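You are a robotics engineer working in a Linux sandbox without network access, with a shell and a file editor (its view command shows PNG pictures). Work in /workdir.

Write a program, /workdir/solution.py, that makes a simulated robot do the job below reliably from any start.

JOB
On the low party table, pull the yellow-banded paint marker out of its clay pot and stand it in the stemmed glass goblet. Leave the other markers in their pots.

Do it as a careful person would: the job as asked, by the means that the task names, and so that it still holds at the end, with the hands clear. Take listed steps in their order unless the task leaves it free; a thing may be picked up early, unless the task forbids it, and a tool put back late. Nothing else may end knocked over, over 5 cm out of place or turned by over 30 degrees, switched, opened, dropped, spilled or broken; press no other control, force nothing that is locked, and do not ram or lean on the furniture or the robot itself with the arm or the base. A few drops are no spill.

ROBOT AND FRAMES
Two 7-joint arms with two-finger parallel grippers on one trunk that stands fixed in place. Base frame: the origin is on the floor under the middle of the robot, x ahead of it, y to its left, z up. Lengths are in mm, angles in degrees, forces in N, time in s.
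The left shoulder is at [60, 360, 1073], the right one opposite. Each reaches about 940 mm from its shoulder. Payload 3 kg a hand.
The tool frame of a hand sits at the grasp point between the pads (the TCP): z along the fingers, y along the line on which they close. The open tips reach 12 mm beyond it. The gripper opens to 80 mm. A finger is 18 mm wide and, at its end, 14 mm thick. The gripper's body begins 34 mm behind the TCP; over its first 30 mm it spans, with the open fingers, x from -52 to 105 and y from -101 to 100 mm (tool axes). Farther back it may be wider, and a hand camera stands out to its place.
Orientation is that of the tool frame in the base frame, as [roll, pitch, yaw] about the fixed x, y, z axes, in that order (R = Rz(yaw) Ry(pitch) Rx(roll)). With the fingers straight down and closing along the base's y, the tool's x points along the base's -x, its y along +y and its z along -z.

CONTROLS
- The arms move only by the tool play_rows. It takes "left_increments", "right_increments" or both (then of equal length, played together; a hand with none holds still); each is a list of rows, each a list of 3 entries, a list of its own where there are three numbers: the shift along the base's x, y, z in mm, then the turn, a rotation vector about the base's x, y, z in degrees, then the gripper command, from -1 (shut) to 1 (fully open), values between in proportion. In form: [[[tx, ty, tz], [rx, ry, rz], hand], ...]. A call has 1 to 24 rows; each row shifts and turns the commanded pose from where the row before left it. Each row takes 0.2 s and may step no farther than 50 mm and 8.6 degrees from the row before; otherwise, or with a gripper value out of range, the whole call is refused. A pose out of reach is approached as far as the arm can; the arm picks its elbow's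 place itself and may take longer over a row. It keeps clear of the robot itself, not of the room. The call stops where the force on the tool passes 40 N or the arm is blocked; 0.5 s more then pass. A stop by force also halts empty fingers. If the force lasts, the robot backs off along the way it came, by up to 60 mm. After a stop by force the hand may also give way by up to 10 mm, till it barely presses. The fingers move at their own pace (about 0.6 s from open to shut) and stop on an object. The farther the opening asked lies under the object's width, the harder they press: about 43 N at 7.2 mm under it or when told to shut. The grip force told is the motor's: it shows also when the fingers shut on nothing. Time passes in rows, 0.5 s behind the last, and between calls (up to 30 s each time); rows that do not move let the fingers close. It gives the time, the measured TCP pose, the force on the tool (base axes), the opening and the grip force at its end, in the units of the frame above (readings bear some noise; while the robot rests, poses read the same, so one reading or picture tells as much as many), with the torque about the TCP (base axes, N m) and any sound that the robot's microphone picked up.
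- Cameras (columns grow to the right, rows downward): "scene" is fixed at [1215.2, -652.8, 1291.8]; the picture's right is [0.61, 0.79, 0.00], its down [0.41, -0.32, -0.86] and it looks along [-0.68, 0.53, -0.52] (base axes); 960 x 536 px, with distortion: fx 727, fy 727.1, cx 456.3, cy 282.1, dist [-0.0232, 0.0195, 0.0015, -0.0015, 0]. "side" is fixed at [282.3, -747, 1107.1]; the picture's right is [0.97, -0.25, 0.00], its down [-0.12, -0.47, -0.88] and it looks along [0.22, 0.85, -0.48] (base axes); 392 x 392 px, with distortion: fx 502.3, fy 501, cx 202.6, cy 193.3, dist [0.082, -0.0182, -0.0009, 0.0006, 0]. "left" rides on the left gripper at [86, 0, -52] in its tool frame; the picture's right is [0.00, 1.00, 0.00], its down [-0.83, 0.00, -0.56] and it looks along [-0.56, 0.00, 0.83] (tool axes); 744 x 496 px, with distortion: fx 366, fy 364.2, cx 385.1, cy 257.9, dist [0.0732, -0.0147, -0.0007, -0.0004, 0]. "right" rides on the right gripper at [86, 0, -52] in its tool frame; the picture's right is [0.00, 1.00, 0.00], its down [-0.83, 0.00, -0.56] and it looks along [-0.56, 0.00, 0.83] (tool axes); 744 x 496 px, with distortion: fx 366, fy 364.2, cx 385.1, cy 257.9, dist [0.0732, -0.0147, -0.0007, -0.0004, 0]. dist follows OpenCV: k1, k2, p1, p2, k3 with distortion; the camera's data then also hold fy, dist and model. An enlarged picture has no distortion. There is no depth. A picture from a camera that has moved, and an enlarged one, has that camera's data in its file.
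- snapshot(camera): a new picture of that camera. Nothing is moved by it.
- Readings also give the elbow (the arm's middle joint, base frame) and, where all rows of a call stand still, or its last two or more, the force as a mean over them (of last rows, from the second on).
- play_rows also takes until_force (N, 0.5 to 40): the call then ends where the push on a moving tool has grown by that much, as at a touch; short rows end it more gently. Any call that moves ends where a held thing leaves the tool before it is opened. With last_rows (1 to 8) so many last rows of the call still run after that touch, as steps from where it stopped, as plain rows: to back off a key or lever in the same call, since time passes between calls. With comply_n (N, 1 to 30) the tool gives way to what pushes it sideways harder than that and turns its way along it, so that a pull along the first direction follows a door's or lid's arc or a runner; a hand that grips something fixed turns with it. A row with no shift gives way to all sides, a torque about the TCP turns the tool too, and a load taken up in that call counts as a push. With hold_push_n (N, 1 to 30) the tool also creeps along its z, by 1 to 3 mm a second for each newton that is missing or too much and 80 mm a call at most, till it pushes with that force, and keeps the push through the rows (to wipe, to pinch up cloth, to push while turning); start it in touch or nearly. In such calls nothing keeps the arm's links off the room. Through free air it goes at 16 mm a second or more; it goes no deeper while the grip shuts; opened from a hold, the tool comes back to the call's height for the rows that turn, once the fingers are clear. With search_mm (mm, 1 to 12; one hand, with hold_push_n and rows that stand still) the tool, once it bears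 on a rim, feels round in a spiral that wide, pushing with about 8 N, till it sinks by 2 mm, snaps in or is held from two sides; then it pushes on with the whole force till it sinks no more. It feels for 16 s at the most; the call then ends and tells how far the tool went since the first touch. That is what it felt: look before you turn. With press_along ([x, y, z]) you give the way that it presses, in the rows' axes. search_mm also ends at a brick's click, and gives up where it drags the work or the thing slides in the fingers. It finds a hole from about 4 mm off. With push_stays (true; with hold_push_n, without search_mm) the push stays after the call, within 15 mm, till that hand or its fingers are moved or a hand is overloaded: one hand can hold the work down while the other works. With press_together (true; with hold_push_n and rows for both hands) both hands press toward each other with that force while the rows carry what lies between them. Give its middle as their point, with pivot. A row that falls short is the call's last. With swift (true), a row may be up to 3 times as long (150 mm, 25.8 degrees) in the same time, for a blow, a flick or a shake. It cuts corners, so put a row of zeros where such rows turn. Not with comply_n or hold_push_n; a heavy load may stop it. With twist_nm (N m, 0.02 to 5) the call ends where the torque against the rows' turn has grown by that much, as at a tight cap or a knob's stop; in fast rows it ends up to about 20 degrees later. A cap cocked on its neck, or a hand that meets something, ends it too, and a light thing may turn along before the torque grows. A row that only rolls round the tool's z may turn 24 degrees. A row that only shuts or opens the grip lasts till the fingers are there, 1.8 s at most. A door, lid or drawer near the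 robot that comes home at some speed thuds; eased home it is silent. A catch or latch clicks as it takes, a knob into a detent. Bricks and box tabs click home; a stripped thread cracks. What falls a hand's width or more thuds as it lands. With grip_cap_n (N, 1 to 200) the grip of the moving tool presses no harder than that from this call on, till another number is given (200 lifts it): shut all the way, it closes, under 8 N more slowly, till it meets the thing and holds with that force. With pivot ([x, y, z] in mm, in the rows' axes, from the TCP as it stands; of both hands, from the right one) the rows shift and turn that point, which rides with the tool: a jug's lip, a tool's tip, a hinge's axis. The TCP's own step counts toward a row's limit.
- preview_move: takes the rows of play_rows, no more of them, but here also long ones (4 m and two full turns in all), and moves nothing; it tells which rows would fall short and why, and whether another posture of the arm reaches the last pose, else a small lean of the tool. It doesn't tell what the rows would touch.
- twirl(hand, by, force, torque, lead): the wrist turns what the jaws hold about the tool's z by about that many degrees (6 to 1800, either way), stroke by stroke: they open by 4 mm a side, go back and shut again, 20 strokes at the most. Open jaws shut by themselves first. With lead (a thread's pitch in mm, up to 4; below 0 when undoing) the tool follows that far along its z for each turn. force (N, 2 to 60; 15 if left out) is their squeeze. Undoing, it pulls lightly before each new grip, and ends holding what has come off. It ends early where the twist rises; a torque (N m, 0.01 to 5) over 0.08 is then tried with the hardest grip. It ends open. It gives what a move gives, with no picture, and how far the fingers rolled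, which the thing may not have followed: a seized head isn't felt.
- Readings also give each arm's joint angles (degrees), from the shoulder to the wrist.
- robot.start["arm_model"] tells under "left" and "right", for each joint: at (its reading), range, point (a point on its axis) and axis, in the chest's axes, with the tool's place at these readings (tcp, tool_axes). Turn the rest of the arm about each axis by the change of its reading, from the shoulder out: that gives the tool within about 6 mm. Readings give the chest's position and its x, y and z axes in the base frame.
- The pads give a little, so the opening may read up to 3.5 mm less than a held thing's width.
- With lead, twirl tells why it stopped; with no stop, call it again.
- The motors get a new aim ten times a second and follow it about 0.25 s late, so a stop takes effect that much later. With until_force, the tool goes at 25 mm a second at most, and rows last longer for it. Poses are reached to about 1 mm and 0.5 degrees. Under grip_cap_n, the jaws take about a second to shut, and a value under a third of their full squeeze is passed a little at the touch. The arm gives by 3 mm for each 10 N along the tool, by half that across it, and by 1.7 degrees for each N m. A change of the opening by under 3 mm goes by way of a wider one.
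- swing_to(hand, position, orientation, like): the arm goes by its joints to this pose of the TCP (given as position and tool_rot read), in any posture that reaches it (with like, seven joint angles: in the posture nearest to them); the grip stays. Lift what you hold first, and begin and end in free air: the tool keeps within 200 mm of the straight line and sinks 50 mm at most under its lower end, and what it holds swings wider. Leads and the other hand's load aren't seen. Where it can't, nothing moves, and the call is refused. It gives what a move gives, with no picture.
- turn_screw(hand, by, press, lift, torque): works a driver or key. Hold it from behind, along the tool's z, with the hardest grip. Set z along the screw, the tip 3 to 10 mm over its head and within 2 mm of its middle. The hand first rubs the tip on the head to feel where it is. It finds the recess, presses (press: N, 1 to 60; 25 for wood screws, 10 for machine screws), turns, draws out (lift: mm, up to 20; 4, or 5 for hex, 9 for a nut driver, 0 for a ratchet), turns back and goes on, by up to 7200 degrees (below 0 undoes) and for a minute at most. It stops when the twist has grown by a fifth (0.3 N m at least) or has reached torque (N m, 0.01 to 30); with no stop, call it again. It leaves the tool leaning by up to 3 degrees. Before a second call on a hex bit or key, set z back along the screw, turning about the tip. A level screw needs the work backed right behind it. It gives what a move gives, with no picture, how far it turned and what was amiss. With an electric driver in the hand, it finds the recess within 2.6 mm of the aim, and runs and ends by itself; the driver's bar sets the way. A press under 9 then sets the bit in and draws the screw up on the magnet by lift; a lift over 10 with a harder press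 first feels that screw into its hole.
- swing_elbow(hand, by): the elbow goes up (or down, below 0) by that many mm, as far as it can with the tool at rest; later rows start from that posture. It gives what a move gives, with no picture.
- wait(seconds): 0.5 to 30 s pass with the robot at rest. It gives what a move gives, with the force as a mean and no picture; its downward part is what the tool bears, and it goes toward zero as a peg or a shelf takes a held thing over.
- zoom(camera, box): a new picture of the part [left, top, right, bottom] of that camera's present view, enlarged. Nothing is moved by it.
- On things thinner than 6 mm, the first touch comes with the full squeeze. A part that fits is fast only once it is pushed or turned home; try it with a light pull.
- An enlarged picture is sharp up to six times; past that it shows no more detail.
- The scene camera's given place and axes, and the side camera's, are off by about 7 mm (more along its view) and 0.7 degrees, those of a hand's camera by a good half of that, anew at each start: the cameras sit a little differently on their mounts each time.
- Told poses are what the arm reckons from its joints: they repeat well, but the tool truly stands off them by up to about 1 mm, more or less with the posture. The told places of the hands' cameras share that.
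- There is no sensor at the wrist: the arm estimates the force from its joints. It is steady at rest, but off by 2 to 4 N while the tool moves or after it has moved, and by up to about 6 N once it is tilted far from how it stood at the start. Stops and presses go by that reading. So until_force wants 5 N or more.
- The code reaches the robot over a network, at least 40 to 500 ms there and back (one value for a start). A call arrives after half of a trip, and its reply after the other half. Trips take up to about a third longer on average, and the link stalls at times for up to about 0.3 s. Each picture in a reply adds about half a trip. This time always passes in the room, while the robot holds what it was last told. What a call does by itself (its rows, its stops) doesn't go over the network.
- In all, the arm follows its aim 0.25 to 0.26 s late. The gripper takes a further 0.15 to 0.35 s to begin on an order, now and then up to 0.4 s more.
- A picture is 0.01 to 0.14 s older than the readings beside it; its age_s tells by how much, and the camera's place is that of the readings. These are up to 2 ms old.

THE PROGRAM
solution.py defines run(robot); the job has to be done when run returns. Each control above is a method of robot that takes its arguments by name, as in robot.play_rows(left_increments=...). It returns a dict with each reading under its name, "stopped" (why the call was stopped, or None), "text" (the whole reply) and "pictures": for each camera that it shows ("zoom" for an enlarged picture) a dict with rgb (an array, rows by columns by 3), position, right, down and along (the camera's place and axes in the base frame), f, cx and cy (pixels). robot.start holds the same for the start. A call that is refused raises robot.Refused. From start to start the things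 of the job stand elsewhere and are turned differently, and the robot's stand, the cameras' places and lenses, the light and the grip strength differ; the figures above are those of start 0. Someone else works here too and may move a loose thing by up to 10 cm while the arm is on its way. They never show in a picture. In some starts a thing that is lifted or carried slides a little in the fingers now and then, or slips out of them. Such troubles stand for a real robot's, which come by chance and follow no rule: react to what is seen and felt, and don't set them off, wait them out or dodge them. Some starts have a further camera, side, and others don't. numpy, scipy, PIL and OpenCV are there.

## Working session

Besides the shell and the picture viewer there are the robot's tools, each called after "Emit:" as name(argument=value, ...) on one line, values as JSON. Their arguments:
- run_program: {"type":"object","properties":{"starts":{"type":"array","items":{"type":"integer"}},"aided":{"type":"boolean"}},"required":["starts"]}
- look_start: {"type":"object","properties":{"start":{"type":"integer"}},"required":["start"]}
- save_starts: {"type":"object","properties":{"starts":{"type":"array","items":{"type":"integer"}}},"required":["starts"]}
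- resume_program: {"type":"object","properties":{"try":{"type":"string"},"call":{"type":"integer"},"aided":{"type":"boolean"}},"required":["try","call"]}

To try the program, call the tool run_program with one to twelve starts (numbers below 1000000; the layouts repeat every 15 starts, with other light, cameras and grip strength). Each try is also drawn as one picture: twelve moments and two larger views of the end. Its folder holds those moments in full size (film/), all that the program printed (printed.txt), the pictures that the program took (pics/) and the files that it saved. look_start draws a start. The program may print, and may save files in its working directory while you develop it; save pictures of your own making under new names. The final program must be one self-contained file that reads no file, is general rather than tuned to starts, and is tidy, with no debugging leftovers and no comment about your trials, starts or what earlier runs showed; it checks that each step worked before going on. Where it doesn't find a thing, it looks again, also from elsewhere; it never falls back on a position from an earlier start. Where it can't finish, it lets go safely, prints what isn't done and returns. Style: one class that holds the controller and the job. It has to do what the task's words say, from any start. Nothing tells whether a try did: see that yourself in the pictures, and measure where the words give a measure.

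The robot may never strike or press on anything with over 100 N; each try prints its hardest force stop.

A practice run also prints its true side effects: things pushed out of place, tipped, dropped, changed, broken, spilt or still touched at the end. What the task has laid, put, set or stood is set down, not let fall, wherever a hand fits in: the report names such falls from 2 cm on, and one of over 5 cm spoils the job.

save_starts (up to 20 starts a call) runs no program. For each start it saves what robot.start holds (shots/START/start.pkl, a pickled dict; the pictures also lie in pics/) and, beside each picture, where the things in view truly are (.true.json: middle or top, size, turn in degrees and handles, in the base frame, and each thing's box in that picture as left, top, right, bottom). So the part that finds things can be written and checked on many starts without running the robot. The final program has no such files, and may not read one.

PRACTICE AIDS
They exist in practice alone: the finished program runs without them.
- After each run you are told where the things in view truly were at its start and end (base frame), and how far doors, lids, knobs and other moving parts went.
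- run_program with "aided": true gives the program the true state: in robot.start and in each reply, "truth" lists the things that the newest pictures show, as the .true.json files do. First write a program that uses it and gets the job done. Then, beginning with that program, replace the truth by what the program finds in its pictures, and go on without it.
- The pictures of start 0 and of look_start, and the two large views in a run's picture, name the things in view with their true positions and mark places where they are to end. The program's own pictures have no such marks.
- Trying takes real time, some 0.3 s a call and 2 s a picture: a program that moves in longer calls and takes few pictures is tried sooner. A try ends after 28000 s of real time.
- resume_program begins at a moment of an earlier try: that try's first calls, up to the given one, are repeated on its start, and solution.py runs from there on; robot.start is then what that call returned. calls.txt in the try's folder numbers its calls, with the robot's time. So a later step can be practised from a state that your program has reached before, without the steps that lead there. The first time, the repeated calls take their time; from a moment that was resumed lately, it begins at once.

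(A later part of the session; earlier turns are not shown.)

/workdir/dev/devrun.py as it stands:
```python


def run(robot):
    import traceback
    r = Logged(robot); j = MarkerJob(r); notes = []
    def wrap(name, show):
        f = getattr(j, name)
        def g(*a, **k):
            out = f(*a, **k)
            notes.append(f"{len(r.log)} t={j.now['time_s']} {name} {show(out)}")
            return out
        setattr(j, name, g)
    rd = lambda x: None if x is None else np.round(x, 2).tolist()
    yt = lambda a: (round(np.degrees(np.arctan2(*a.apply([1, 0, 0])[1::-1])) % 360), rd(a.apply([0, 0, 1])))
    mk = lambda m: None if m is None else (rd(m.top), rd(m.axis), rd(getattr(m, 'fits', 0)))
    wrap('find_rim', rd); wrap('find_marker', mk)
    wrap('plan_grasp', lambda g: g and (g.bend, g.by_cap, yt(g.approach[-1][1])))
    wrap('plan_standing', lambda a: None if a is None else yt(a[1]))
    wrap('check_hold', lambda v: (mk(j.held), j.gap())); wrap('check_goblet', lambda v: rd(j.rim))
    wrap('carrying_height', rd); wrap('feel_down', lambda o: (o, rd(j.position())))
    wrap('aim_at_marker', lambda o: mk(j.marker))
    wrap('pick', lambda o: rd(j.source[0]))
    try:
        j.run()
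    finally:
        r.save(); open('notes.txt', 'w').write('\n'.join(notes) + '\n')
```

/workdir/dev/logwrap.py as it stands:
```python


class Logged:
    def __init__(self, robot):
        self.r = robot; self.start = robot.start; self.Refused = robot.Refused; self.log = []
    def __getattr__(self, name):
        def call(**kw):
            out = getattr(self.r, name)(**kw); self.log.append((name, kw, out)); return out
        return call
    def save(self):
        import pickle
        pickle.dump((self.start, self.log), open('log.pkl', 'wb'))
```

Emit:
run_program(starts=[1005,2011,3027,4033,5049,6052,7068,8074])

```text
start 1005: the program ran to its end; ended at 86 s after 68 calls; force stops 0; side effects: none; picture: runs/009_start1005/film.png
truly, at the start (base frame, mm): yellow-banded paint marker middle [461.0, -115.0, 474.0], turned 89.0 degrees; glass goblet middle [587.0, 28.0, 490.0], turned -29.0 degrees; flip lid middle [473.0, 207.0, 548.0], turned to -0.0 degrees (shut 0.0, open 150.0); flip lid middle [525.0, 253.0, 548.0], turned to -0.0 degrees (shut 0.0, open 150.0); flip lid middle [490.0, 239.0, 548.0], turned to -0.0 degrees (shut 0.0, open 150.0); flip lid middle [437.0, 211.0, 548.0], turned to -0.0 degrees (shut 0.0, open 150.0); flip lid middle [524.0, 291.0, 548.0], turned to -0.0 degrees (shut 0.0, open 150.0); flip lid middle [457.0, 268.0, 548.0], turned to -0.0 degrees (shut 0.0, open 150.0); flip lid middle [483.0, 294.0, 548.0], turned to -0.0 degrees (shut 0.0, open 150.0); flip lid middle [429.0, 247.0, 548.0], turned to -0.0 degrees (shut 0.0, open 150.0); flip lid middle [551.0, 319.0, 548.0], turned to -0.0 degrees (shut 0.0, open 150.0); flip lid middle [400.0, 205.0, 548.0], turned to -0.0 degrees (shut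 0.0, open 150.0); flip lid middle [510.0, 330.0, 548.0], turned to -0.0 degrees (shut 0.0, open 150.0); flip lid middle [386.0, 236.0, 548.0], turned to -0.0 degrees (shut 0.0, open 150.0); flip lid middle [442.0, 313.0, 548.0], turned to -0.0 degrees (shut 0.0, open 150.0); flip lid middle [398.0, 268.0, 548.0], turned to -0.0 degrees (shut 0.0, open 150.0)
truly, at the end (base frame, mm): yellow-banded paint marker middle [589.0, 25.0, 532.0], turned 75.0 degrees; glass goblet middle [587.0, 28.0, 490.0], turned -29.0 degrees; carnation posy middle [407.0, 593.0, 603.0], turned 90.0 degrees; flip lid middle [471.0, 390.0, 548.0], turned to -0.0 degrees (shut 0.0, open 150.0); flip lid middle [475.0, 434.0, 548.0], turned to -0.0 degrees (shut 0.0, open 150.0); flip lid middle [500.0, 367.0, 548.0], turned to -0.0 degrees (shut 0.0, open 150.0); glass bud vase middle [386.0, -49.0, 526.0], turned 90.0 degrees; flip lid middle [523.0, 403.0, 548.0], turned to -0.0 degrees (shut 0.0, open 150.0); flip lid middle [433.0, 406.0, 548.0], turned to -0.0 degrees (shut 0.0, open 150.0); flip lid middle [447.0, 363.0, 548.0], turned to -0.0 degrees (shut 0.0, open 150.0); flip lid middle [442.0, 441.0, 548.0], turned to -0.0 degrees (shut 0.0, open 150.0); flip lid middle [474.0, 342.0, 548.0], turned to -0.0 degrees (shut 0.0, open 150.0); flip lid middle [416.0, 376.0, 548.0], turned to -0.0 degrees (shut 0.0, open 150.0); flip lid middle [540.0, 358.0, 548.0], turned to -0.0 degrees (shut 0.0, open 150.0); flip lid middle [510.0, 330.0, 548.0], turned to -0.0 degrees (shut 0.0, open 150.0); flip lid middle [408.0, 434.0, 548.0], turned to -0.0 degrees (shut 0.0, open 150.0)
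truly, parts that move: flip lid turns from 0 (shut) to 150 (open) degrees: -0 at the start, -0 to -0 on the way, -0 at the end; flip lid turns from 0 (shut) to 150 (open) degrees: -0 at the start, -0 to -0 on the way, -0 at the end; flip lid turns from 0 (shut) to 150 (open) degrees: -0 at the start, -0 to -0 on the way, -0 at the end; flip lid turns from 0 (shut) to 150 (open) degrees: -0 at the start, -0 to -0 on the way, -0 at the end; flip lid turns from 0 (shut) to 150 (open) degrees: -0 at the start, -0 to -0 on the way, -0 at the end; flip lid turns from 0 (shut) to 150 (open) degrees: -0 at the start, -0 to -0 on the way, -0 at the end; flip lid turns from 0 (shut) to 150 (open) degrees: -0 at the start, -0 to -0 on the way, -0 at the end; flip lid turns from 0 (shut) to 150 (open) degrees: -0 at the start, -0 to -0 on the way, -0 at the end
The yellow-banded marker stands in the goblet.

start 2011: the program ran to its end; ended at 147 s after 91 calls; force stops 0; side effects: none; picture: runs/009_start2011/film.png
truly, at the start (base frame, mm): yellow-banded paint marker middle [461.0, -65.0, 474.0], turned 89.0 degrees; glass goblet middle [574.0, 104.0, 490.0], turned -96.0 degrees; flip lid middle [473.0, 257.0, 548.0], turned to -0.0 degrees (shut 0.0, open 150.0); flip lid middle [490.0, 289.0, 548.0], turned to -0.0 degrees (shut 0.0, open 150.0); flip lid middle [525.0, 303.0, 548.0], turned to -0.0 degrees (shut 0.0, open 150.0); flip lid middle [437.0, 261.0, 548.0], turned to -0.0 degrees (shut 0.0, open 150.0); flip lid middle [457.0, 318.0, 548.0], turned to -0.0 degrees (shut 0.0, open 150.0); flip lid middle [429.0, 297.0, 548.0], turned to -0.0 degrees (shut 0.0, open 150.0); flip lid middle [524.0, 341.0, 548.0], turned to -0.0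 degrees (shut 0.0, open 150.0); flip lid middle [483.0, 344.0, 548.0], turned to -0.0 degrees (shut 0.0, open 150.0); flip lid middle [400.0, 255.0, 548.0], turned to -0.0 degrees (shut 0.0, open 150.0); flip lid middle [386.0, 285.0, 548.0], turned to -0.0 degrees (shut 0.0, open 150.0); flip lid middle [398.0, 317.0, 548.0], turned to -0.0 degrees (shut 0.0, open 150.0); flip lid middle [442.0, 363.0, 548.0], turned to -0.0 degrees (shut 0.0, open 150.0); flip lid middle [551.0, 369.0, 548.0], turned to -0.0 degrees (shut 0.0, open 150.0); flip lid middle [510.0, 380.0, 548.0], turned to -0.0 degrees (shut 0.0, open 150.0)
truly, at the end (base frame, mm): yellow-banded paint marker middle [572.0, 107.0, 532.0], turned -105.0 degrees; glass goblet middle [574.0, 104.0, 490.0], turned -96.0 degrees; carnation posy middle [408.0, 643.0, 603.0], turned 90.0 degrees; flip lid middle [474.0, 392.0, 548.0], turned to -0.0 degrees (shut 0.0, open 150.0); glass bud vase middle [386.0, 1.0, 526.0], turned 90.0 degrees; flip lid middle [501.0, 416.0, 548.0], turned to -0.0 degrees (shut 0.0, open 150.0); flip lid middle [510.0, 380.0, 548.0], turned to -0.0 degrees (shut 0.0, open 150.0); flip lid middle [447.0, 412.0, 548.0], turned to -0.0 degrees (shut 0.0, open 150.0); flip lid middle [471.0, 440.0, 548.0], turned to -0.0 degrees (shut 0.0, open 150.0); flip lid middle [442.0, 363.0, 548.0], turned to -0.0 degrees (shut 0.0, open 150.0); flip lid middle [483.0, 344.0, 548.0], turned to -0.0 degrees (shut 0.0, open 150.0); flip lid middle [540.0, 407.0, 548.0], turned to -0.0 degrees (shut 0.0, open 150.0); flip lid middle [523.0, 453.0, 548.0], turned to -0.0 degrees (shut 0.0, open 150.0); flip lid middle [416.0, 426.0, 548.0], turned to -0.0 degrees (shut 0.0, open 150.0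); flip lid middle [433.0, 456.0, 548.0], turned to -0.0 degrees (shut 0.0, open 150.0); flip lid middle [524.0, 341.0, 548.0], turned to -0.0 degrees (shut 0.0, open 150.0)
truly, parts that move: flip lid turns from 0 (shut) to 150 (open) degrees: -0 at the start, -0 to -0 on the way, -0 at the end; flip lid turns from 0 (shut) to 150 (open) degrees: -0 at the start, -0 to -0 on the way, -0 at the end; flip lid turns from 0 (shut) to 150 (open) degrees: -0 at the start, -0 to -0 on the way, -0 at the end; flip lid turns from 0 (shut) to 150 (open) degrees: -0 at the start, -0 to -0 on the way, -0 at the end; flip lid turns from 0 (shut) to 150 (open) degrees: -0 at the start, -0 to -0 on the way, -0 at the end; flip lid turns from 0 (shut) to 150 (open) degrees: -0 at the start, -0 to -0 on the way, -0 at the end; flip lid turns from 0 (shut) to 150 (open) degrees: -0 at the start, -0 to -0 on the way, -0 at the end; flip lid turns from 0 (shut) to 150 (open) degrees: -0 at the start, -0 to -0 on the way, -0 at the end
Setback: the goblet is not where it was seen.
The yellow-banded marker stands in the goblet.

start 3027: the program ran to its end; ended at 94 s after 68 calls; force stops 0; side effects: none; picture: runs/009_start3027/film.png
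truly, at the start (base frame, mm): yellow-banded paint marker middle [461.0, -115.0, 474.0], turned 89.0 degrees; glass goblet middle [576.0, 41.0, 490.0], turned -179.0 degrees; flip lid middle [525.0, 253.0, 548.0], turned to -0.0 degrees (shut 0.0, open 150.0); flip lid middle [490.0, 239.0, 548.0], turned to -0.0 degrees (shut 0.0, open 150.0); flip lid middle [473.0, 207.0, 548.0], turned to -0.0 degrees (shut 0.0, open 150.0); flip lid middle [524.0, 291.0, 548.0], turned to -0.0 degrees (shut 0.0, open 150.0); flip lid middle [551.0, 319.0, 548.0], turned to -0.0 degrees (shut 0.0, open 150.0); flip lid middle [483.0, 294.0, 548.0], turned to -0.0 degrees (shut 0.0, open 150.0); flip lid middle [437.0, 211.0, 548.0], turned to -0.0 degrees (shut 0.0, open 150.0); flip lid middle [457.0, 268.0, 548.0], turned to -0.0 degrees (shut 0.0, open 150.0); flip lid middle [510.0, 330.0, 548.0], turned to -0.0 degrees (shut 0.0, open 150.0); flip lid middle [429.0, 247.0, 548.0], turned to -0.0 degrees (shut 0.0, open 150.0); flip lid middle [540.0, 357.0, 548.0], turned to -0.0 degrees (shut 0.0, open 150.0); flip lid middle [400.0, 205.0, 548.0], turned to -0.0 degrees (shut 0.0, open 150.0); flip lid middle [442.0, 313.0, 548.0], turned to -0.0 degrees (shut 0.0, open 150.0); flip lid middle [474.0, 342.0, 548.0], turned to -0.0 degrees (shut 0.0, open 150.0)
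truly, at the end (base frame, mm): yellow-banded paint marker middle [578.0, 38.0, 532.0], turned 89.0 degrees; glass goblet middle [576.0, 41.0, 490.0], turned -179.0 degrees; carnation posy middle [408.0, 593.0, 603.0], turned 90.0 degrees; flip lid middle [471.0, 390.0, 548.0], turned to -0.0 degrees (shut 0.0, open 150.0); glass bud vase middle [386.0, -49.0, 526.0], turned 90.0 degrees; flip lid middle [475.0, 434.0, 548.0], turned to -0.0 degrees (shut 0.0, open 150.0); flip lid middle [501.0, 366.0, 548.0], turned to -0.0 degrees (shut 0.0, open 150.0); flip lid middle [523.0, 403.0, 548.0], turned to -0.0 degrees (shut 0.0, open 150.0); flip lid middle [433.0, 406.0, 548.0], turned to -0.0 degrees (shut 0.0, open 150.0); flip lid middle [447.0, 362.0, 548.0], turned to -0.0 degrees (shut 0.0, open 150.0); flip lid middle [442.0, 440.0, 548.0], turned to -0.0 degrees (shut 0.0, open 150.0); flip lid middle [474.0, 342.0, 548.0], turned to -0.0 degrees (shut 0.0, open 150.0); flip lid middle [416.0, 376.0, 548.0], turned to -0.0 degrees (shut 0.0, open 150.0); flip lid middle [540.0, 357.0, 548.0], turned to -0.0 degrees (shut 0.0, open 150.0); flip lid middle [510.0, 330.0, 548.0], turned to -0.0 degrees (shut 0.0, open 150.0); flip lid middle [409.0, 434.0, 548.0], turned to -0.0 degrees (shut 0.0, open 150.0)
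truly, parts that move: flip lid turns from 0 (shut) to 150 (open) degrees: -0 at the start, -0 to -0 on the way, -0 at the end; flip lid turns from 0 (shut) to 150 (open) degrees: -0 at the start, -0 to -0 on the way, -0 at the end; flip lid turns from 0 (shut) to 150 (open) degrees: -0 at the start, -0 to -0 on the way, -0 at the end; flip lid turns from 0 (shut) to 150 (open) degrees: -0 at the start, -0 to -0 on the way, -0 at the end; flip lid turns from 0 (shut) to 150 (open) degrees: -0 at the start, -0 to -0 on the way, -0 at the end; flip lid turns from 0 (shut) to 150 (open) degrees: -0 at the start, -0 to -0 on the way, -0 at the end; flip lid turns from 0 (shut) to 150 (open) degrees: -0 at the start, -0 to -0 on the way, -0 at the end; flip lid turns from 0 (shut) to 150 (open) degrees: -0 at the start, -0 to -0 on the way, -0 at the end
The yellow-banded marker stands in the goblet.

start 4033: the program ran to its end; ended at 94 s after 68 calls; force stops 0; side effects: none; picture: runs/009_start4033/film.png
truly, at the start (base frame, mm): yellow-banded paint marker middle [461.0, -65.0, 474.0], turned 89.0 degrees; glass goblet middle [592.0, 80.0, 490.0], turned -41.0 degrees; flip lid middle [525.0, 303.0, 548.0], turned to -0.0 degrees (shut 0.0, open 150.0); flip lid middle [490.0, 289.0, 548.0], turned to -0.0 degrees (shut 0.0, open 150.0); flip lid middle [524.0, 341.0, 548.0], turned to -0.0 degrees (shut 0.0, open 150.0); flip lid middle [551.0, 369.0, 548.0], turned to -0.0 degrees (shut 0.0, open 150.0); flip lid middle [473.0, 257.0, 548.0], turned to -0.0 degrees (shut 0.0, open 150.0); flip lid middle [483.0, 344.0, 548.0], turned to -0.0 degrees (shut 0.0, open 150.0); flip lid middle [457.0, 318.0, 548.0], turned to -0.0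 degrees (shut 0.0, open 150.0); flip lid middle [510.0, 380.0, 548.0], turned to -0.0 degrees (shut 0.0, open 150.0); flip lid middle [437.0, 261.0, 548.0], turned to -0.0 degrees (shut 0.0, open 150.0); flip lid middle [540.0, 408.0, 548.0], turned to -0.0 degrees (shut 0.0, open 150.0); flip lid middle [428.0, 297.0, 548.0], turned to -0.0 degrees (shut 0.0, open 150.0); flip lid middle [474.0, 392.0, 548.0], turned to -0.0 degrees (shut 0.0, open 150.0); flip lid middle [442.0, 363.0, 548.0], turned to -0.0 degrees (shut 0.0, open 150.0); flip lid middle [500.0, 417.0, 548.0], turned to -0.0 degrees (shut 0.0, open 150.0)
truly, at the end (base frame, mm): yellow-banded paint marker middle [593.0, 79.0, 532.0], turned 76.0 degrees; glass goblet middle [592.0, 80.0, 490.0], turned -41.0 degrees; carnation posy middle [407.0, 643.0, 603.0], turned 90.0 degrees; flip lid middle [474.0, 392.0, 548.0], turned to -0.0 degrees (shut 0.0, open 150.0); flip lid middle [500.0, 417.0, 548.0], turned to -0.0 degrees (shut 0.0, open 150.0); flip lid middle [447.0, 413.0, 548.0], turned to -0.0 degrees (shut 0.0, open 150.0); flip lid middle [510.0, 380.0, 548.0], turned to -0.0 degrees (shut 0.0, open 150.0); glass bud vase middle [386.0, 1.0, 526.0], turned 90.0 degrees; flip lid middle [471.0, 440.0, 548.0], turned to -0.0 degrees (shut 0.0, open 150.0); flip lid middle [442.0, 363.0, 548.0], turned to -0.0 degrees (shut 0.0, open 150.0); flip lid middle [483.0, 344.0, 548.0], turned to -0.0 degrees (shut 0.0, open 150.0); flip lid middle [540.0, 408.0, 548.0], turned to -0.0 degrees (shut 0.0, open 150.0); flip lid middle [523.0, 453.0, 548.0], turned to -0.0 degrees (shut 0.0, open 150.0); flip lid middle [416.0, 426.0, 548.0], turned to -0.0 degrees (shut 0.0, open 150.0);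 flip lid middle [433.0, 456.0, 548.0], turned to -0.0 degrees (shut 0.0, open 150.0); flip lid middle [524.0, 341.0, 548.0], turned to -0.0 degrees (shut 0.0, open 150.0)
truly, parts that move: flip lid turns from 0 (shut) to 150 (open) degrees: -0 at the start, -0 to -0 on the way, -0 at the end; flip lid turns from 0 (shut) to 150 (open) degrees: -0 at the start, -0 to -0 on the way, -0 at the end; flip lid turns from 0 (shut) to 150 (open) degrees: -0 at the start, -0 to -0 on the way, -0 at the end; flip lid turns from 0 (shut) to 150 (open) degrees: -0 at the start, -0 to -0 on the way, -0 at the end; flip lid turns from 0 (shut) to 150 (open) degrees: -0 at the start, -0 to -0 on the way, -0 at the end; flip lid turns from 0 (shut) to 150 (open) degrees: -0 at the start, -0 to -0 on the way, -0 at the end; flip lid turns from 0 (shut) to 150 (open) degrees: -0 at the start, -0 to -0 on the way, -0 at the end; flip lid turns from 0 (shut) to 150 (open) degrees: -0 at the start, -0 to -0 on the way, -0 at the end
The yellow-banded marker stands in the goblet.

start 5049: the program ran to its end; ended at 85 s after 68 calls; force stops 0; side effects: none; picture: runs/009_start5049/film.png
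truly, at the start (base frame, mm): yellow-banded paint marker middle [511.0, -114.0, 474.0], turned 89.0 degrees; glass goblet middle [643.0, 4.0, 490.0], turned 131.0 degrees; flip lid middle [575.0, 253.0, 548.0], turned to -0.0 degrees (shut 0.0, open 150.0); flip lid middle [540.0, 239.0, 548.0], turned to -0.0 degrees (shut 0.0, open 150.0); flip lid middle [574.0, 291.0, 548.0], turned to -0.0 degrees (shut 0.0, open 150.0); flip lid middle [523.0, 207.0, 548.0], turned to -0.0 degrees (shut 0.0, open 150.0); flip lid middle [601.0, 319.0, 548.0], turned to -0.0 degrees (shut 0.0, open 150.0); flip lid middle [533.0, 294.0, 548.0], turned to -0.0 degrees (shut 0.0, open 150.0); flip lid middle [560.0, 330.0, 548.0], turned to -0.0 degrees (shut 0.0, open 150.0); flip lid middle [507.0, 268.0, 548.0], turned to -0.0 degrees (shut 0.0, open 150.0); flip lid middle [487.0, 211.0, 548.0], turned to -0.0 degrees (shut 0.0, open 150.0); flip lid middle [590.0, 358.0, 548.0], turned to -0.0 degrees (shut 0.0, open 150.0); flip lid middle [479.0, 247.0, 548.0], turned to -0.0 degrees (shut 0.0, open 150.0); flip lid middle [524.0, 342.0, 548.0], turned to -0.0 degrees (shut 0.0, open 150.0); paint bottle middle [575.0, 253.0, 497.0], turned 47.0 degrees; flip lid middle [550.0, 367.0, 548.0], turned to -0.0 degrees (shut 0.0, open 150.0)
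truly, at the end (base frame, mm): yellow-banded paint marker middle [640.0, 17.0, 532.0], turned 108.0 degrees; glass goblet middle [643.0, 5.0, 490.0], turned 132.0 degrees; carnation posy middle [457.0, 593.0, 603.0], turned 90.0 degrees; flip lid middle [483.0, 406.0, 548.0], turned to -0.0 degrees (shut 0.0, open 150.0); flip lid middle [466.0, 376.0, 548.0], turned to -0.0 degrees (shut 0.0, open 150.0); flip lid middle [497.0, 363.0, 548.0], turned to -0.0 degrees (shut 0.0, open 150.0); flip lid middle [458.0, 434.0, 548.0], turned to -0.0 degrees (shut 0.0, open 150.0); flip lid middle [521.0, 390.0, 548.0], turned to -0.0 degrees (shut 0.0, open 150.0); flip lid middle [492.0, 441.0, 548.0], turned to -0.0 degrees (shut 0.0, open 150.0); glass bud vase middle [436.0, -49.0, 526.0], turned 90.0 degrees; flip lid middle [433.0, 386.0, 548.0], turned to -0.0 degrees (shut 0.0, open 150.0); flip lid middle [428.0, 419.0, 548.0], turned to -0.0 degrees (shut 0.0, open 150.0); flip lid middle [525.0, 434.0, 548.0], turned to -0.0 degrees (shut 0.0, open 150.0); flip lid middle [524.0, 342.0, 548.0], turned to -0.0 degrees (shut 0.0, open 150.0); flip lid middle [416.0, 357.0, 548.0], turned to -0.0 degrees (shut 0.0, open 150.0); flip lid middle [550.0, 367.0, 548.0], turned to -0.0 degrees (shut 0.0, open 150.0)
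truly, parts that move: flip lid turns from 0 (shut) to 150 (open) degrees: -0 at the start, -0 to -0 on the way, -0 at the end; flip lid turns from 0 (shut) to 150 (open) degrees: -0 at the start, -0 to -0 on the way, -0 at the end; flip lid turns from 0 (shut) to 150 (open) degrees: -0 at the start, -0 to -0 on the way, -0 at the end; flip lid turns from 0 (shut) to 150 (open) degrees: -0 at the start, -0 to -0 on the way, -0 at the end; flip lid turns from 0 (shut) to 150 (open) degrees: -0 at the start, -0 to -0 on the way, -0 at the end; flip lid turns from 0 (shut) to 150 (open) degrees: -0 at the start, -0 to -0 on the way, -0 at the end; flip lid turns from 0 (shut) to 150 (open) degrees: -0 at the start, -0 to -0 on the way, -0 at the end; flip lid turns from 0 (shut) to 150 (open) degrees: -0 at the start, -0 to -0 on the way, -0 at the end
The yellow-banded marker stands in the goblet.

start 6052: the program ran to its end; ended at 110 s after 69 calls; force stops 0; side effects: none; picture: runs/009_start6052/film.png
truly, at the start (base frame, mm): yellow-banded paint marker middle [511.0, -14.0, 474.0], turned 89.0 degrees; glass goblet middle [641.0, 117.0, 490.0], turned -96.0 degrees; flip lid middle [575.0, 353.0, 548.0], turned to -0.0 degrees (shut 0.0, open 150.0); flip lid middle [540.0, 339.0, 548.0], turned to -0.0 degrees (shut 0.0, open 150.0); flip lid middle [523.0, 307.0, 548.0], turned to -0.0 degrees (shut 0.0, open 150.0); flip lid middle [574.0, 391.0, 548.0], turned to -0.0 degrees (shut 0.0, open 150.0); flip lid middle [487.0, 311.0, 548.0], turned to -0.0 degrees (shut 0.0, open 150.0); flip lid middle [507.0, 368.0, 548.0], turned to -0.0 degrees (shut 0.0, open 150.0); flip lid middle [533.0, 394.0, 548.0], turned to -0.0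 degrees (shut 0.0, open 150.0); flip lid middle [478.0, 347.0, 548.0], turned to -0.0 degrees (shut 0.0, open 150.0); flip lid middle [601.0, 419.0, 548.0], turned to -0.0 degrees (shut 0.0, open 150.0); flip lid middle [450.0, 305.0, 548.0], turned to -0.0 degrees (shut 0.0, open 150.0); flip lid middle [560.0, 430.0, 548.0], turned to -0.0 degrees (shut 0.0, open 150.0); flip lid middle [492.0, 413.0, 548.0], turned to -0.0 degrees (shut 0.0, open 150.0); flip lid middle [436.0, 336.0, 548.0], turned to -0.0 degrees (shut 0.0, open 150.0); flip lid middle [448.0, 368.0, 548.0], turned to -0.0 degrees (shut 0.0, open 150.0)
truly, at the end (base frame, mm): yellow-banded paint marker middle [641.0, 114.0, 532.0], turned 47.0 degrees; glass goblet middle [641.0, 117.0, 490.0], turned -96.0 degrees; carnation posy middle [457.0, 693.0, 603.0], turned 90.0 degrees; flip lid middle [492.0, 413.0, 548.0], turned to -0.0 degrees (shut 0.0, open 150.0); flip lid middle [507.0, 368.0, 548.0], turned to -0.0 degrees (shut 0.0, open 150.0); glass bud vase middle [436.0, 51.0, 526.0], turned 90.0 degrees; flip lid middle [446.0, 427.0, 548.0], turned to -0.0 degrees (shut 0.0, open 150.0); flip lid middle [448.0, 368.0, 548.0], turned to -0.0 degrees (shut 0.0, open 150.0); flip lid middle [478.0, 347.0, 548.0], turned to -0.0 degrees (shut 0.0, open 150.0); flip lid middle [533.0, 394.0, 548.0], turned to -0.0 degrees (shut 0.0, open 150.0); flip lid middle [422.0, 393.0, 548.0], turned to -0.0 degrees (shut 0.0, open 150.0); flip lid middle [524.0, 442.0, 548.0], turned to -0.0 degrees (shut 0.0, open 150.0); flip lid middle [497.0, 463.0, 548.0], turned to -0.0 degrees (shut 0.0, open 150.0); flip lid middle [466.0, 476.0, 548.0], turned to -0.0 degrees (shut 0.0, open 150.0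); flip lid middle [436.0, 336.0, 548.0], turned to -0.0 degrees (shut 0.0, open 150.0); flip lid middle [560.0, 430.0, 548.0], turned to -0.0 degrees (shut 0.0, open 150.0)
truly, parts that move: flip lid turns from 0 (shut) to 150 (open) degrees: -0 at the start, -0 to -0 on the way, -0 at the end; flip lid turns from 0 (shut) to 150 (open) degrees: -0 at the start, -0 to -0 on the way, -0 at the end; flip lid turns from 0 (shut) to 150 (open) degrees: -0 at the start, -0 to -0 on the way, -0 at the end; flip lid turns from 0 (shut) to 150 (open) degrees: -0 at the start, -0 to -0 on the way, -0 at the end; flip lid turns from 0 (shut) to 150 (open) degrees: -0 at the start, -0 to -0 on the way, -0 at the end; flip lid turns from 0 (shut) to 150 (open) degrees: -0 at the start, -0 to -0 on the way, -0 at the end; flip lid turns from 0 (shut) to 150 (open) degrees: -0 at the start, -0 to -0 on the way, -0 at the end; flip lid turns from 0 (shut) to 150 (open) degrees: -0 at the start, -0 to -0 on the way, -0 at the end
The yellow-banded marker stands in the goblet.

start 7068: the program ran to its end; ended at 79 s after 68 calls; force stops 0; side effects: none; picture: runs/009_start7068/film.png
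truly, at the start (base frame, mm): yellow-banded paint marker middle [461.0, -65.0, 474.0], turned 89.0 degrees; glass goblet middle [599.0, 75.0, 490.0], turned 47.0 degrees; flip lid middle [525.0, 303.0, 548.0], turned to -0.0 degrees (shut 0.0, open 150.0); flip lid middle [551.0, 369.0, 548.0], turned to -0.0 degrees (shut 0.0, open 150.0); flip lid middle [524.0, 341.0, 548.0], turned to -0.0 degrees (shut 0.0, open 150.0); flip lid middle [490.0, 289.0, 548.0], turned to -0.0 degrees (shut 0.0, open 150.0); flip lid middle [510.0, 380.0, 548.0], turned to -0.0 degrees (shut 0.0, open 150.0); flip lid middle [483.0, 344.0, 548.0], turned to -0.0 degrees (shut 0.0, open 150.0); flip lid middle [540.0, 408.0, 548.0], turned to -0.0 degrees (shut 0.0, open 150.0); flip lid middle [473.0, 257.0, 548.0], turned to -0.0 degrees (shut 0.0, open 150.0); flip lid middle [457.0, 318.0, 548.0], turned to -0.0 degrees (shut 0.0, open 150.0); flip lid middle [500.0, 417.0, 548.0], turned to -0.0 degrees (shut 0.0, open 150.0); flip lid middle [474.0, 392.0, 548.0], turned to -0.0 degrees (shut 0.0, open 150.0); flip lid middle [437.0, 261.0, 548.0], turned to -0.0 degrees (shut 0.0, open 150.0); flip lid middle [428.0, 297.0, 548.0], turned to -0.0 degrees (shut 0.0, open 150.0); flip lid middle [442.0, 363.0, 548.0], turned to -0.0 degrees (shut 0.0, open 150.0)
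truly, at the end (base frame, mm): yellow-banded paint marker middle [600.0, 73.0, 532.0], turned 75.0 degrees; glass goblet middle [599.0, 75.0, 490.0], turned 47.0 degrees; carnation posy middle [407.0, 643.0, 603.0], turned 90.0 degrees; flip lid middle [474.0, 392.0, 548.0], turned to -0.0 degrees (shut 0.0, open 150.0); flip lid middle [500.0, 417.0, 548.0], turned to -0.0 degrees (shut 0.0, open 150.0); flip lid middle [510.0, 380.0, 548.0], turned to -0.0 degrees (shut 0.0, open 150.0); flip lid middle [447.0, 413.0, 548.0], turned to -0.0 degrees (shut 0.0, open 150.0); flip lid middle [471.0, 440.0, 548.0], turned to -0.0 degrees (shut 0.0, open 150.0); flip lid middle [442.0, 363.0, 548.0], turned to -0.0 degrees (shut 0.0, open 150.0); flip lid middle [483.0, 344.0, 548.0], turned to -0.0 degrees (shut 0.0, open 150.0); glass bud vase middle [386.0, 1.0, 526.0], turned 90.0 degrees; flip lid middle [540.0, 408.0, 548.0], turned to -0.0 degrees (shut 0.0, open 150.0); flip lid middle [523.0, 453.0, 548.0], turned to -0.0 degrees (shut 0.0, open 150.0); flip lid middle [416.0, 426.0, 548.0], turned to -0.0 degrees (shut 0.0, open 150.0); flip lid middle [524.0, 341.0, 548.0], turned to -0.0 degrees (shut 0.0, open 150.0); flip lid middle [433.0, 456.0, 548.0], turned to -0.0 degrees (shut 0.0, open 150.0)
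truly, parts that move: flip lid turns from 0 (shut) to 150 (open) degrees: -0 at the start, -0 to -0 on the way, -0 at the end; flip lid turns from 0 (shut) to 150 (open) degrees: -0 at the start, -0 to -0 on the way, -0 at the end; flip lid turns from 0 (shut) to 150 (open) degrees: -0 at the start, -0 to -0 on the way, -0 at the end; flip lid turns from 0 (shut) to 150 (open) degrees: -0 at the start, -0 to -0 on the way, -0 at the end; flip lid turns from 0 (shut) to 150 (open) degrees: -0 at the start, -0 to -0 on the way, -0 at the end; flip lid turns from 0 (shut) to 150 (open) degrees: -0 at the start, -0 to -0 on the way, -0 at the end; flip lid turns from 0 (shut) to 150 (open) degrees: -0 at the start, -0 to -0 on the way, -0 at the end; flip lid turns from 0 (shut) to 150 (open) degrees: -0 at the start, -0 to -0 on the way, -0 at the end
The yellow-banded marker stands in the goblet.

start 8074: the program ran to its end; ended at 97 s after 67 calls; force stops 0; side effects: none; picture: runs/009_start8074/film.png
truly, at the start (base frame, mm): yellow-banded paint marker middle [461.0, -115.0, 474.0], turned 89.0 degrees; glass goblet middle [591.0, -6.0, 490.0], turned -94.0 degrees; blue-banded paint marker middle [487.0, -191.0, 474.0], turned 88.0 degrees; orange-banded paint marker middle [504.0, -177.0, 475.0], turned 89.0 degrees; flip lid middle [525.0, 253.0, 548.0], turned to -0.0 degrees (shut 0.0, open 150.0); flip lid middle [473.0, 207.0, 548.0], turned to -0.0 degrees (shut 0.0, open 150.0); teal-banded paint marker middle [461.0, -192.0, 474.0], turned 91.0 degrees; flip lid middle [490.0, 239.0, 548.0], turned to -0.0 degrees (shut 0.0, open 150.0); flip lid middle [524.0, 291.0, 548.0], turned to -0.0 degrees (shut 0.0, open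 150.0); red-banded paint marker middle [442.0, -181.0, 474.0], turned 91.0 degrees; purple-banded paint marker middle [505.0, -129.0, 474.0], turned 91.0 degrees; flip lid middle [437.0, 211.0, 548.0], turned to -0.0 degrees (shut 0.0, open 150.0); flip lid middle [551.0, 319.0, 548.0], turned to -0.0 degrees (shut 0.0, open 150.0); black-banded paint marker middle [440.0, -165.0, 472.0], turned 94.0 degrees; flip lid middle [483.0, 294.0, 548.0], turned to -0.0 degrees (shut 0.0, open 150.0); flip lid middle [457.0, 268.0, 548.0], turned to -0.0 degrees (shut 0.0, open 150.0)
truly, at the end (base frame, mm): yellow-banded paint marker middle [592.0, -10.0, 532.0], turned 90.0 degrees; glass goblet middle [591.0, -6.0, 490.0], turned -94.0 degrees; carnation posy middle [407.0, 593.0, 603.0], turned 90.0 degrees; flip lid middle [471.0, 390.0, 548.0], turned to -0.0 degrees (shut 0.0, open 150.0); flip lid middle [475.0, 434.0, 548.0], turned to -0.0 degrees (shut 0.0, open 150.0); flip lid middle [500.0, 367.0, 548.0], turned to -0.0 degrees (shut 0.0, open 150.0); flip lid middle [523.0, 403.0, 548.0], turned to -0.0 degrees (shut 0.0, open 150.0); flip lid middle [433.0, 406.0, 548.0], turned to -0.0 degrees (shut 0.0, open 150.0); flip lid middle [447.0, 363.0, 548.0], turned to -0.0 degrees (shut 0.0, open 150.0); glass bud vase middle [386.0, -49.0, 526.0], turned 90.0 degrees; flip lid middle [442.0, 441.0, 548.0], turned to -0.0 degrees (shut 0.0, open 150.0); flip lid middle [474.0, 342.0, 548.0], turned to -0.0 degrees (shut 0.0, open 150.0); flip lid middle [416.0, 376.0, 548.0], turned to -0.0 degrees (shut 0.0, open 150.0); flip lid middle [540.0, 358.0, 548.0], turned to -0.0 degrees (shut 0.0, open 150.0); flip lid middle [510.0, 330.0, 548.0], turned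 to -0.0 degrees (shut 0.0, open 150.0); flip lid middle [408.0, 434.0, 548.0], turned to -0.0 degrees (shut 0.0, open 150.0)
truly, parts that move: flip lid turns from 0 (shut) to 150 (open) degrees: -0 at the start, -0 to -0 on the way, -0 at the end; flip lid turns from 0 (shut) to 150 (open) degrees: -0 at the start, -0 to -0 on the way, -0 at the end; flip lid turns from 0 (shut) to 150 (open) degrees: -0 at the start, -0 to -0 on the way, -0 at the end; flip lid turns from 0 (shut) to 150 (open) degrees: -0 at the start, -0 to -0 on the way, -0 at the end; flip lid turns from 0 (shut) to 150 (open) degrees: -0 at the start, -0 to -0 on the way, -0 at the end; flip lid turns from 0 (shut) to 150 (open) degrees: -0 at the start, -0 to -0 on the way, -0 at the end; flip lid turns from 0 (shut) to 150 (open) degrees: -0 at the start, -0 to -0 on the way, -0 at the end; flip lid turns from 0 (shut) to 150 (open) degrees: -0 at the start, -0 to -0 on the way, -0 at the end
The yellow-banded marker stands in the goblet.
```

```bash
cd /workdir/dev; ls; cat build.sh; wc -l parts/*; cat parts/0_head.py parts/1_move.py
```

```text
a.png
aided1.py
b.png
base.py
build.sh
calls.py
collect.py
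data.py
devrun.py
fk.py
lib.py
logwrap.py
ortho.py
parts
per.py
rep.py
sc0.png
sc1.png
sc2.png
sc3.png
sh2.py
sheet.py
t10.py
t11.py
t12.py
t13.py
t2.py
t3.py
t4.py
t5.py
t6.py
t7.py
t8.py
t9.py
#!/bin/bash
cd /workdir/dev
if [ "$1" = final ]; then cat parts/*.py > ../solution.py; else cat parts/[0-8]*.py logwrap.py $2 devrun.py > ../solution.py; fi
python3 -m py_compile ../solution.py && rm -rf ../__pycache__ && wc ../solution.py
   89 parts/0_head.py
   85 parts/1_move.py
  256 parts/2_see.py
  192 parts/3_plan.py
  169 parts/4_job.py
    4 parts/9_run.py
  795 total
"""Pull the yellow-banded paint marker out of its clay pot and stand it in the glass goblet.

A hand camera surveys the table and finds the marker, the goblet and whatever stands in the
way. The marker is taken by its cap, carried over the goblet, lowered until it touches the
bottom and let go. Each step is checked; after a setback the table is surveyed again.

Lengths are in mm and angles in degrees, in the base frame unless said otherwise.
"""
from itertools import combinations
from types import SimpleNamespace

import cv2
import numpy as np
from scipy import ndimage
from scipy.spatial.transform import Rotation


class MarkerJob:
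    """The controller and the job. A step that goes wrong raises RuntimeError."""

    UP = np.array([0.0, 0.0, 1.0])
    SIDE = {"left": 1, "right": -1}

    # The marker, measured from the yellow dot on its cap.
    LENGTH = 136.0
    BAND = (41.5, 66.0)
    CAP_RADIUS, BODY_RADIUS, DOT_RADIUS = 6.4, 5.8, 4.3

    # The goblet: its rim, the rim's height over the table and over the bottom of the bowl.
    RIM_RADIUS, GOBLET_HEIGHT, BOWL_DEPTH = 39.8, 179.0, 115.0

    # The hand camera in the tool frame: its place, its right, down and along, and its housing in those.
    CAMERA_PLACE = np.array([86.0, 0.0, -52.0])
    CAMERA_AXES = np.array([[0.0, 1.0, 0.0], [-0.8268, 0.0, -0.5625], [-0.5625, 0.0, 0.8268]])
    CAMERA_BOX = ((-14, 14), (-14, 14), (-27, 1))

    # Boxes (x, y and z ranges in the tool frame); a finger's y counts from the face of its pad.
    FINGER_BOXES = (((-9, 9), (0, 14), (-6, 12)), ((-10, 10), (8, 26), (-34, -6)))
    HAND_BOXES = (((-21, 21), (-102, 102), (-110, -34)), ((-52, -21), (-18, 18), (-84, -44)),
                  ((21, 80), (-8, 8), (-100, -64)), ((-30, 30), (-95, 95), (-150, -110)),
                  ((-45, 45), (-28, 28), (-160, -92)))

    # The arm as balls: one behind the tool, the others back from the wrist and aside along its axis.
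    ARM_RADIUS, WRIST_BACK = 57.0, 203.0
    FOREARM_BALLS = ((0, -10), (0, 35), (0, 85), (80, 70), (160, 55), (240, 10), (320, 0))

    FULL_GAP, GRASP_GAP, RELEASE_GAP = 80.0, 32.0, 22.0
    GRIP_DEPTH = 11.0   # from the end of the cap to the grasp point
    LEAN = 4.0          # the marker is let go leaning this much, so that it settles clear of the hand
    AMPLE = 25.0        # room round the marker and the hand while carrying
    FAR, NEAR = 140.0, 45.0     # distances from which the marker is looked at before the grasp
    LIFT = 175.0        # this far up, the marker is out of its pot
    HOVER = 30.0        # of the marker over the rim, before it goes in
    SLACK = 12.0        # by which a touch may come above or below where it is expected
    CELL, LAYER = 4.0, 6.0      # of the obstacle map
    HIGH = 880.0        # height of the tool when surveying
    ATTEMPTS = 7

    def __init__(self, robot):
        self.robot = robot
        self.now = robot.start
        self.hand = "left"
        self.grip = {"left": 1.0, "right": 1.0}
        self.mount = {}
        self.rng = np.random.default_rng(0)
        self.focus = np.array([520.0, 0.0])
        self.marker = None
        self.rim = None
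        self.room = None
        self.gripped = self.held = None
        self.source = None

    @staticmethod
    def unit(vectors):
        return vectors / (np.linalg.norm(vectors, axis=-1, keepdims=True) + 1e-9)

    def climb(self, score, start, spread, rounds=14, size=140):
        """Maximise score (rows of parameters -> values) near start, by the cross-entropy method."""
        best = mean = np.array(start, float)
        cover = np.diag(np.square(spread).astype(float))
        for _ in range(rounds):
            trials = self.rng.multivariate_normal(mean, cover, size)
            trials[0] = best
            values = score(trials)
            elite = trials[np.argsort(-values)[:size // 7]]
            cover = 0.3 * cover + 0.7 * (elite - mean).T @ (elite - mean) / len(elite)
            best, mean = elite[0], elite.mean(axis=0)
        return best, values.max()


    # ---------------------------------------------------------------- moving

    def position(self):
        return np.array(self.now[self.hand + "_position"], float)

    def attitude(self):
        return Rotation.from_euler("xyz", self.now[self.hand + "_tool_rot"], degrees=True)

    def joints(self):
        return np.array(self.now[self.hand + "_joint angles"], float)

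    def gap(self):
        return self.now[self.hand + "_finger_gap"]

    def gripping(self):
        """Whether the fingers are shut on something as thick as the marker."""
        return self.grip[self.hand] == -1 and 7 < self.gap() < 16

    @staticmethod
    def downward(yaw, tilt):
        """Fingers down with the camera's side toward yaw, then that side raised by tilt."""
        return Rotation.from_euler("ZXY", np.stack(np.broadcast_arrays(yaw, 180, tilt), axis=-1), degrees=True)

    def row(self, start, end, count=1):
        """One of count equal rows that lead from one pose (position, attitude) to another."""
        shift, turn = end[0] - start[0], (end[1] * start[1].inv()).as_rotvec(degrees=True)
        return [(shift / count).tolist(), (turn / count).tolist(), self.grip[self.hand]]

    def head_for(self, position, attitude, step=40.0, **options):
        """Go straight toward a pose, step mm a row; tell why the move was stopped, if it was."""
        start, end = (self.position(), self.attitude()), (position, attitude)
        shift, turn, _ = self.row(start, end)
        count = int(max(np.linalg.norm(shift) / step, np.linalg.norm(turn) / min(8.0, step / 4))) + 1
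        for done in range(0, count, 24):
            rows = [self.row(start, end, count)] * min(24, count - done)
            self.now = self.robot.play_rows(**{self.hand + "_increments": rows}, **options)
            if self.now["stopped"]:
                break
        return self.now["stopped"]

    def move(self, position, attitude, step=40.0):
        """Go straight to a pose, and make sure that the tool has got there."""
        stopped = self.head_for(position, attitude, step)
        if stopped:
            raise RuntimeError(f"a move was stopped ({stopped})")
        if np.linalg.norm(self.position() - position) > 5:
            raise RuntimeError("the hand fell short of its aim")

    def set_gap(self, gap):
        self.grip[self.hand] = 2 * gap / self.FULL_GAP - 1
        self.head_for(self.position(), self.attitude())

    def reachable(self, poses):
        """Whether the arm can go through these poses, from where it is."""
        rows = [self.row(*pair) for pair in zip([(self.position(), self.attitude())] + poses, poses)]
        try:
            return "fall short" not in self.robot.preview_move(**{self.hand + "_increments": rows})["text"]
        except self.robot.Refused:
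            return False

    def unwound(self):
        """The present pose with the last joint in the middle of its range, free to turn either way."""
        arm = self.robot.start["arm_model"][self.hand]
        roll = np.sign(np.dot(arm["axis"][6], arm["tool_axes"][2])) * (np.mean(arm["range"][6]) - self.joints()[6])
        return self.position(), self.attitude() * Rotation.from_euler("z", roll, degrees=True)

    def travel(self, position, attitude):
        """Go to a pose high over the table, or as near to it as the arm gets."""
        way = [(position, attitude)]
        if not self.reachable(way) and self.reachable([self.unwound()] + way):
            way.insert(0, self.unwound())
        for pose in way:
            stopped = self.head_for(*pose)
            if stopped:
                raise RuntimeError(f"a move was stopped ({stopped})")

    def rise(self):
        self.head_for(np.r_[self.position()[:2], max(self.HIGH, self.position()[2])], self.attitude(), 30)

    def change_hands(self):
        """Park the working hand at its side and go on with the other one."""
        self.rise()
        self.travel(np.array([480.0, 400.0 * self.SIDE[self.hand], self.HIGH + 50]), self.downward(180, 0))
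        self.hand = "left" if self.hand == "right" else "right"
```

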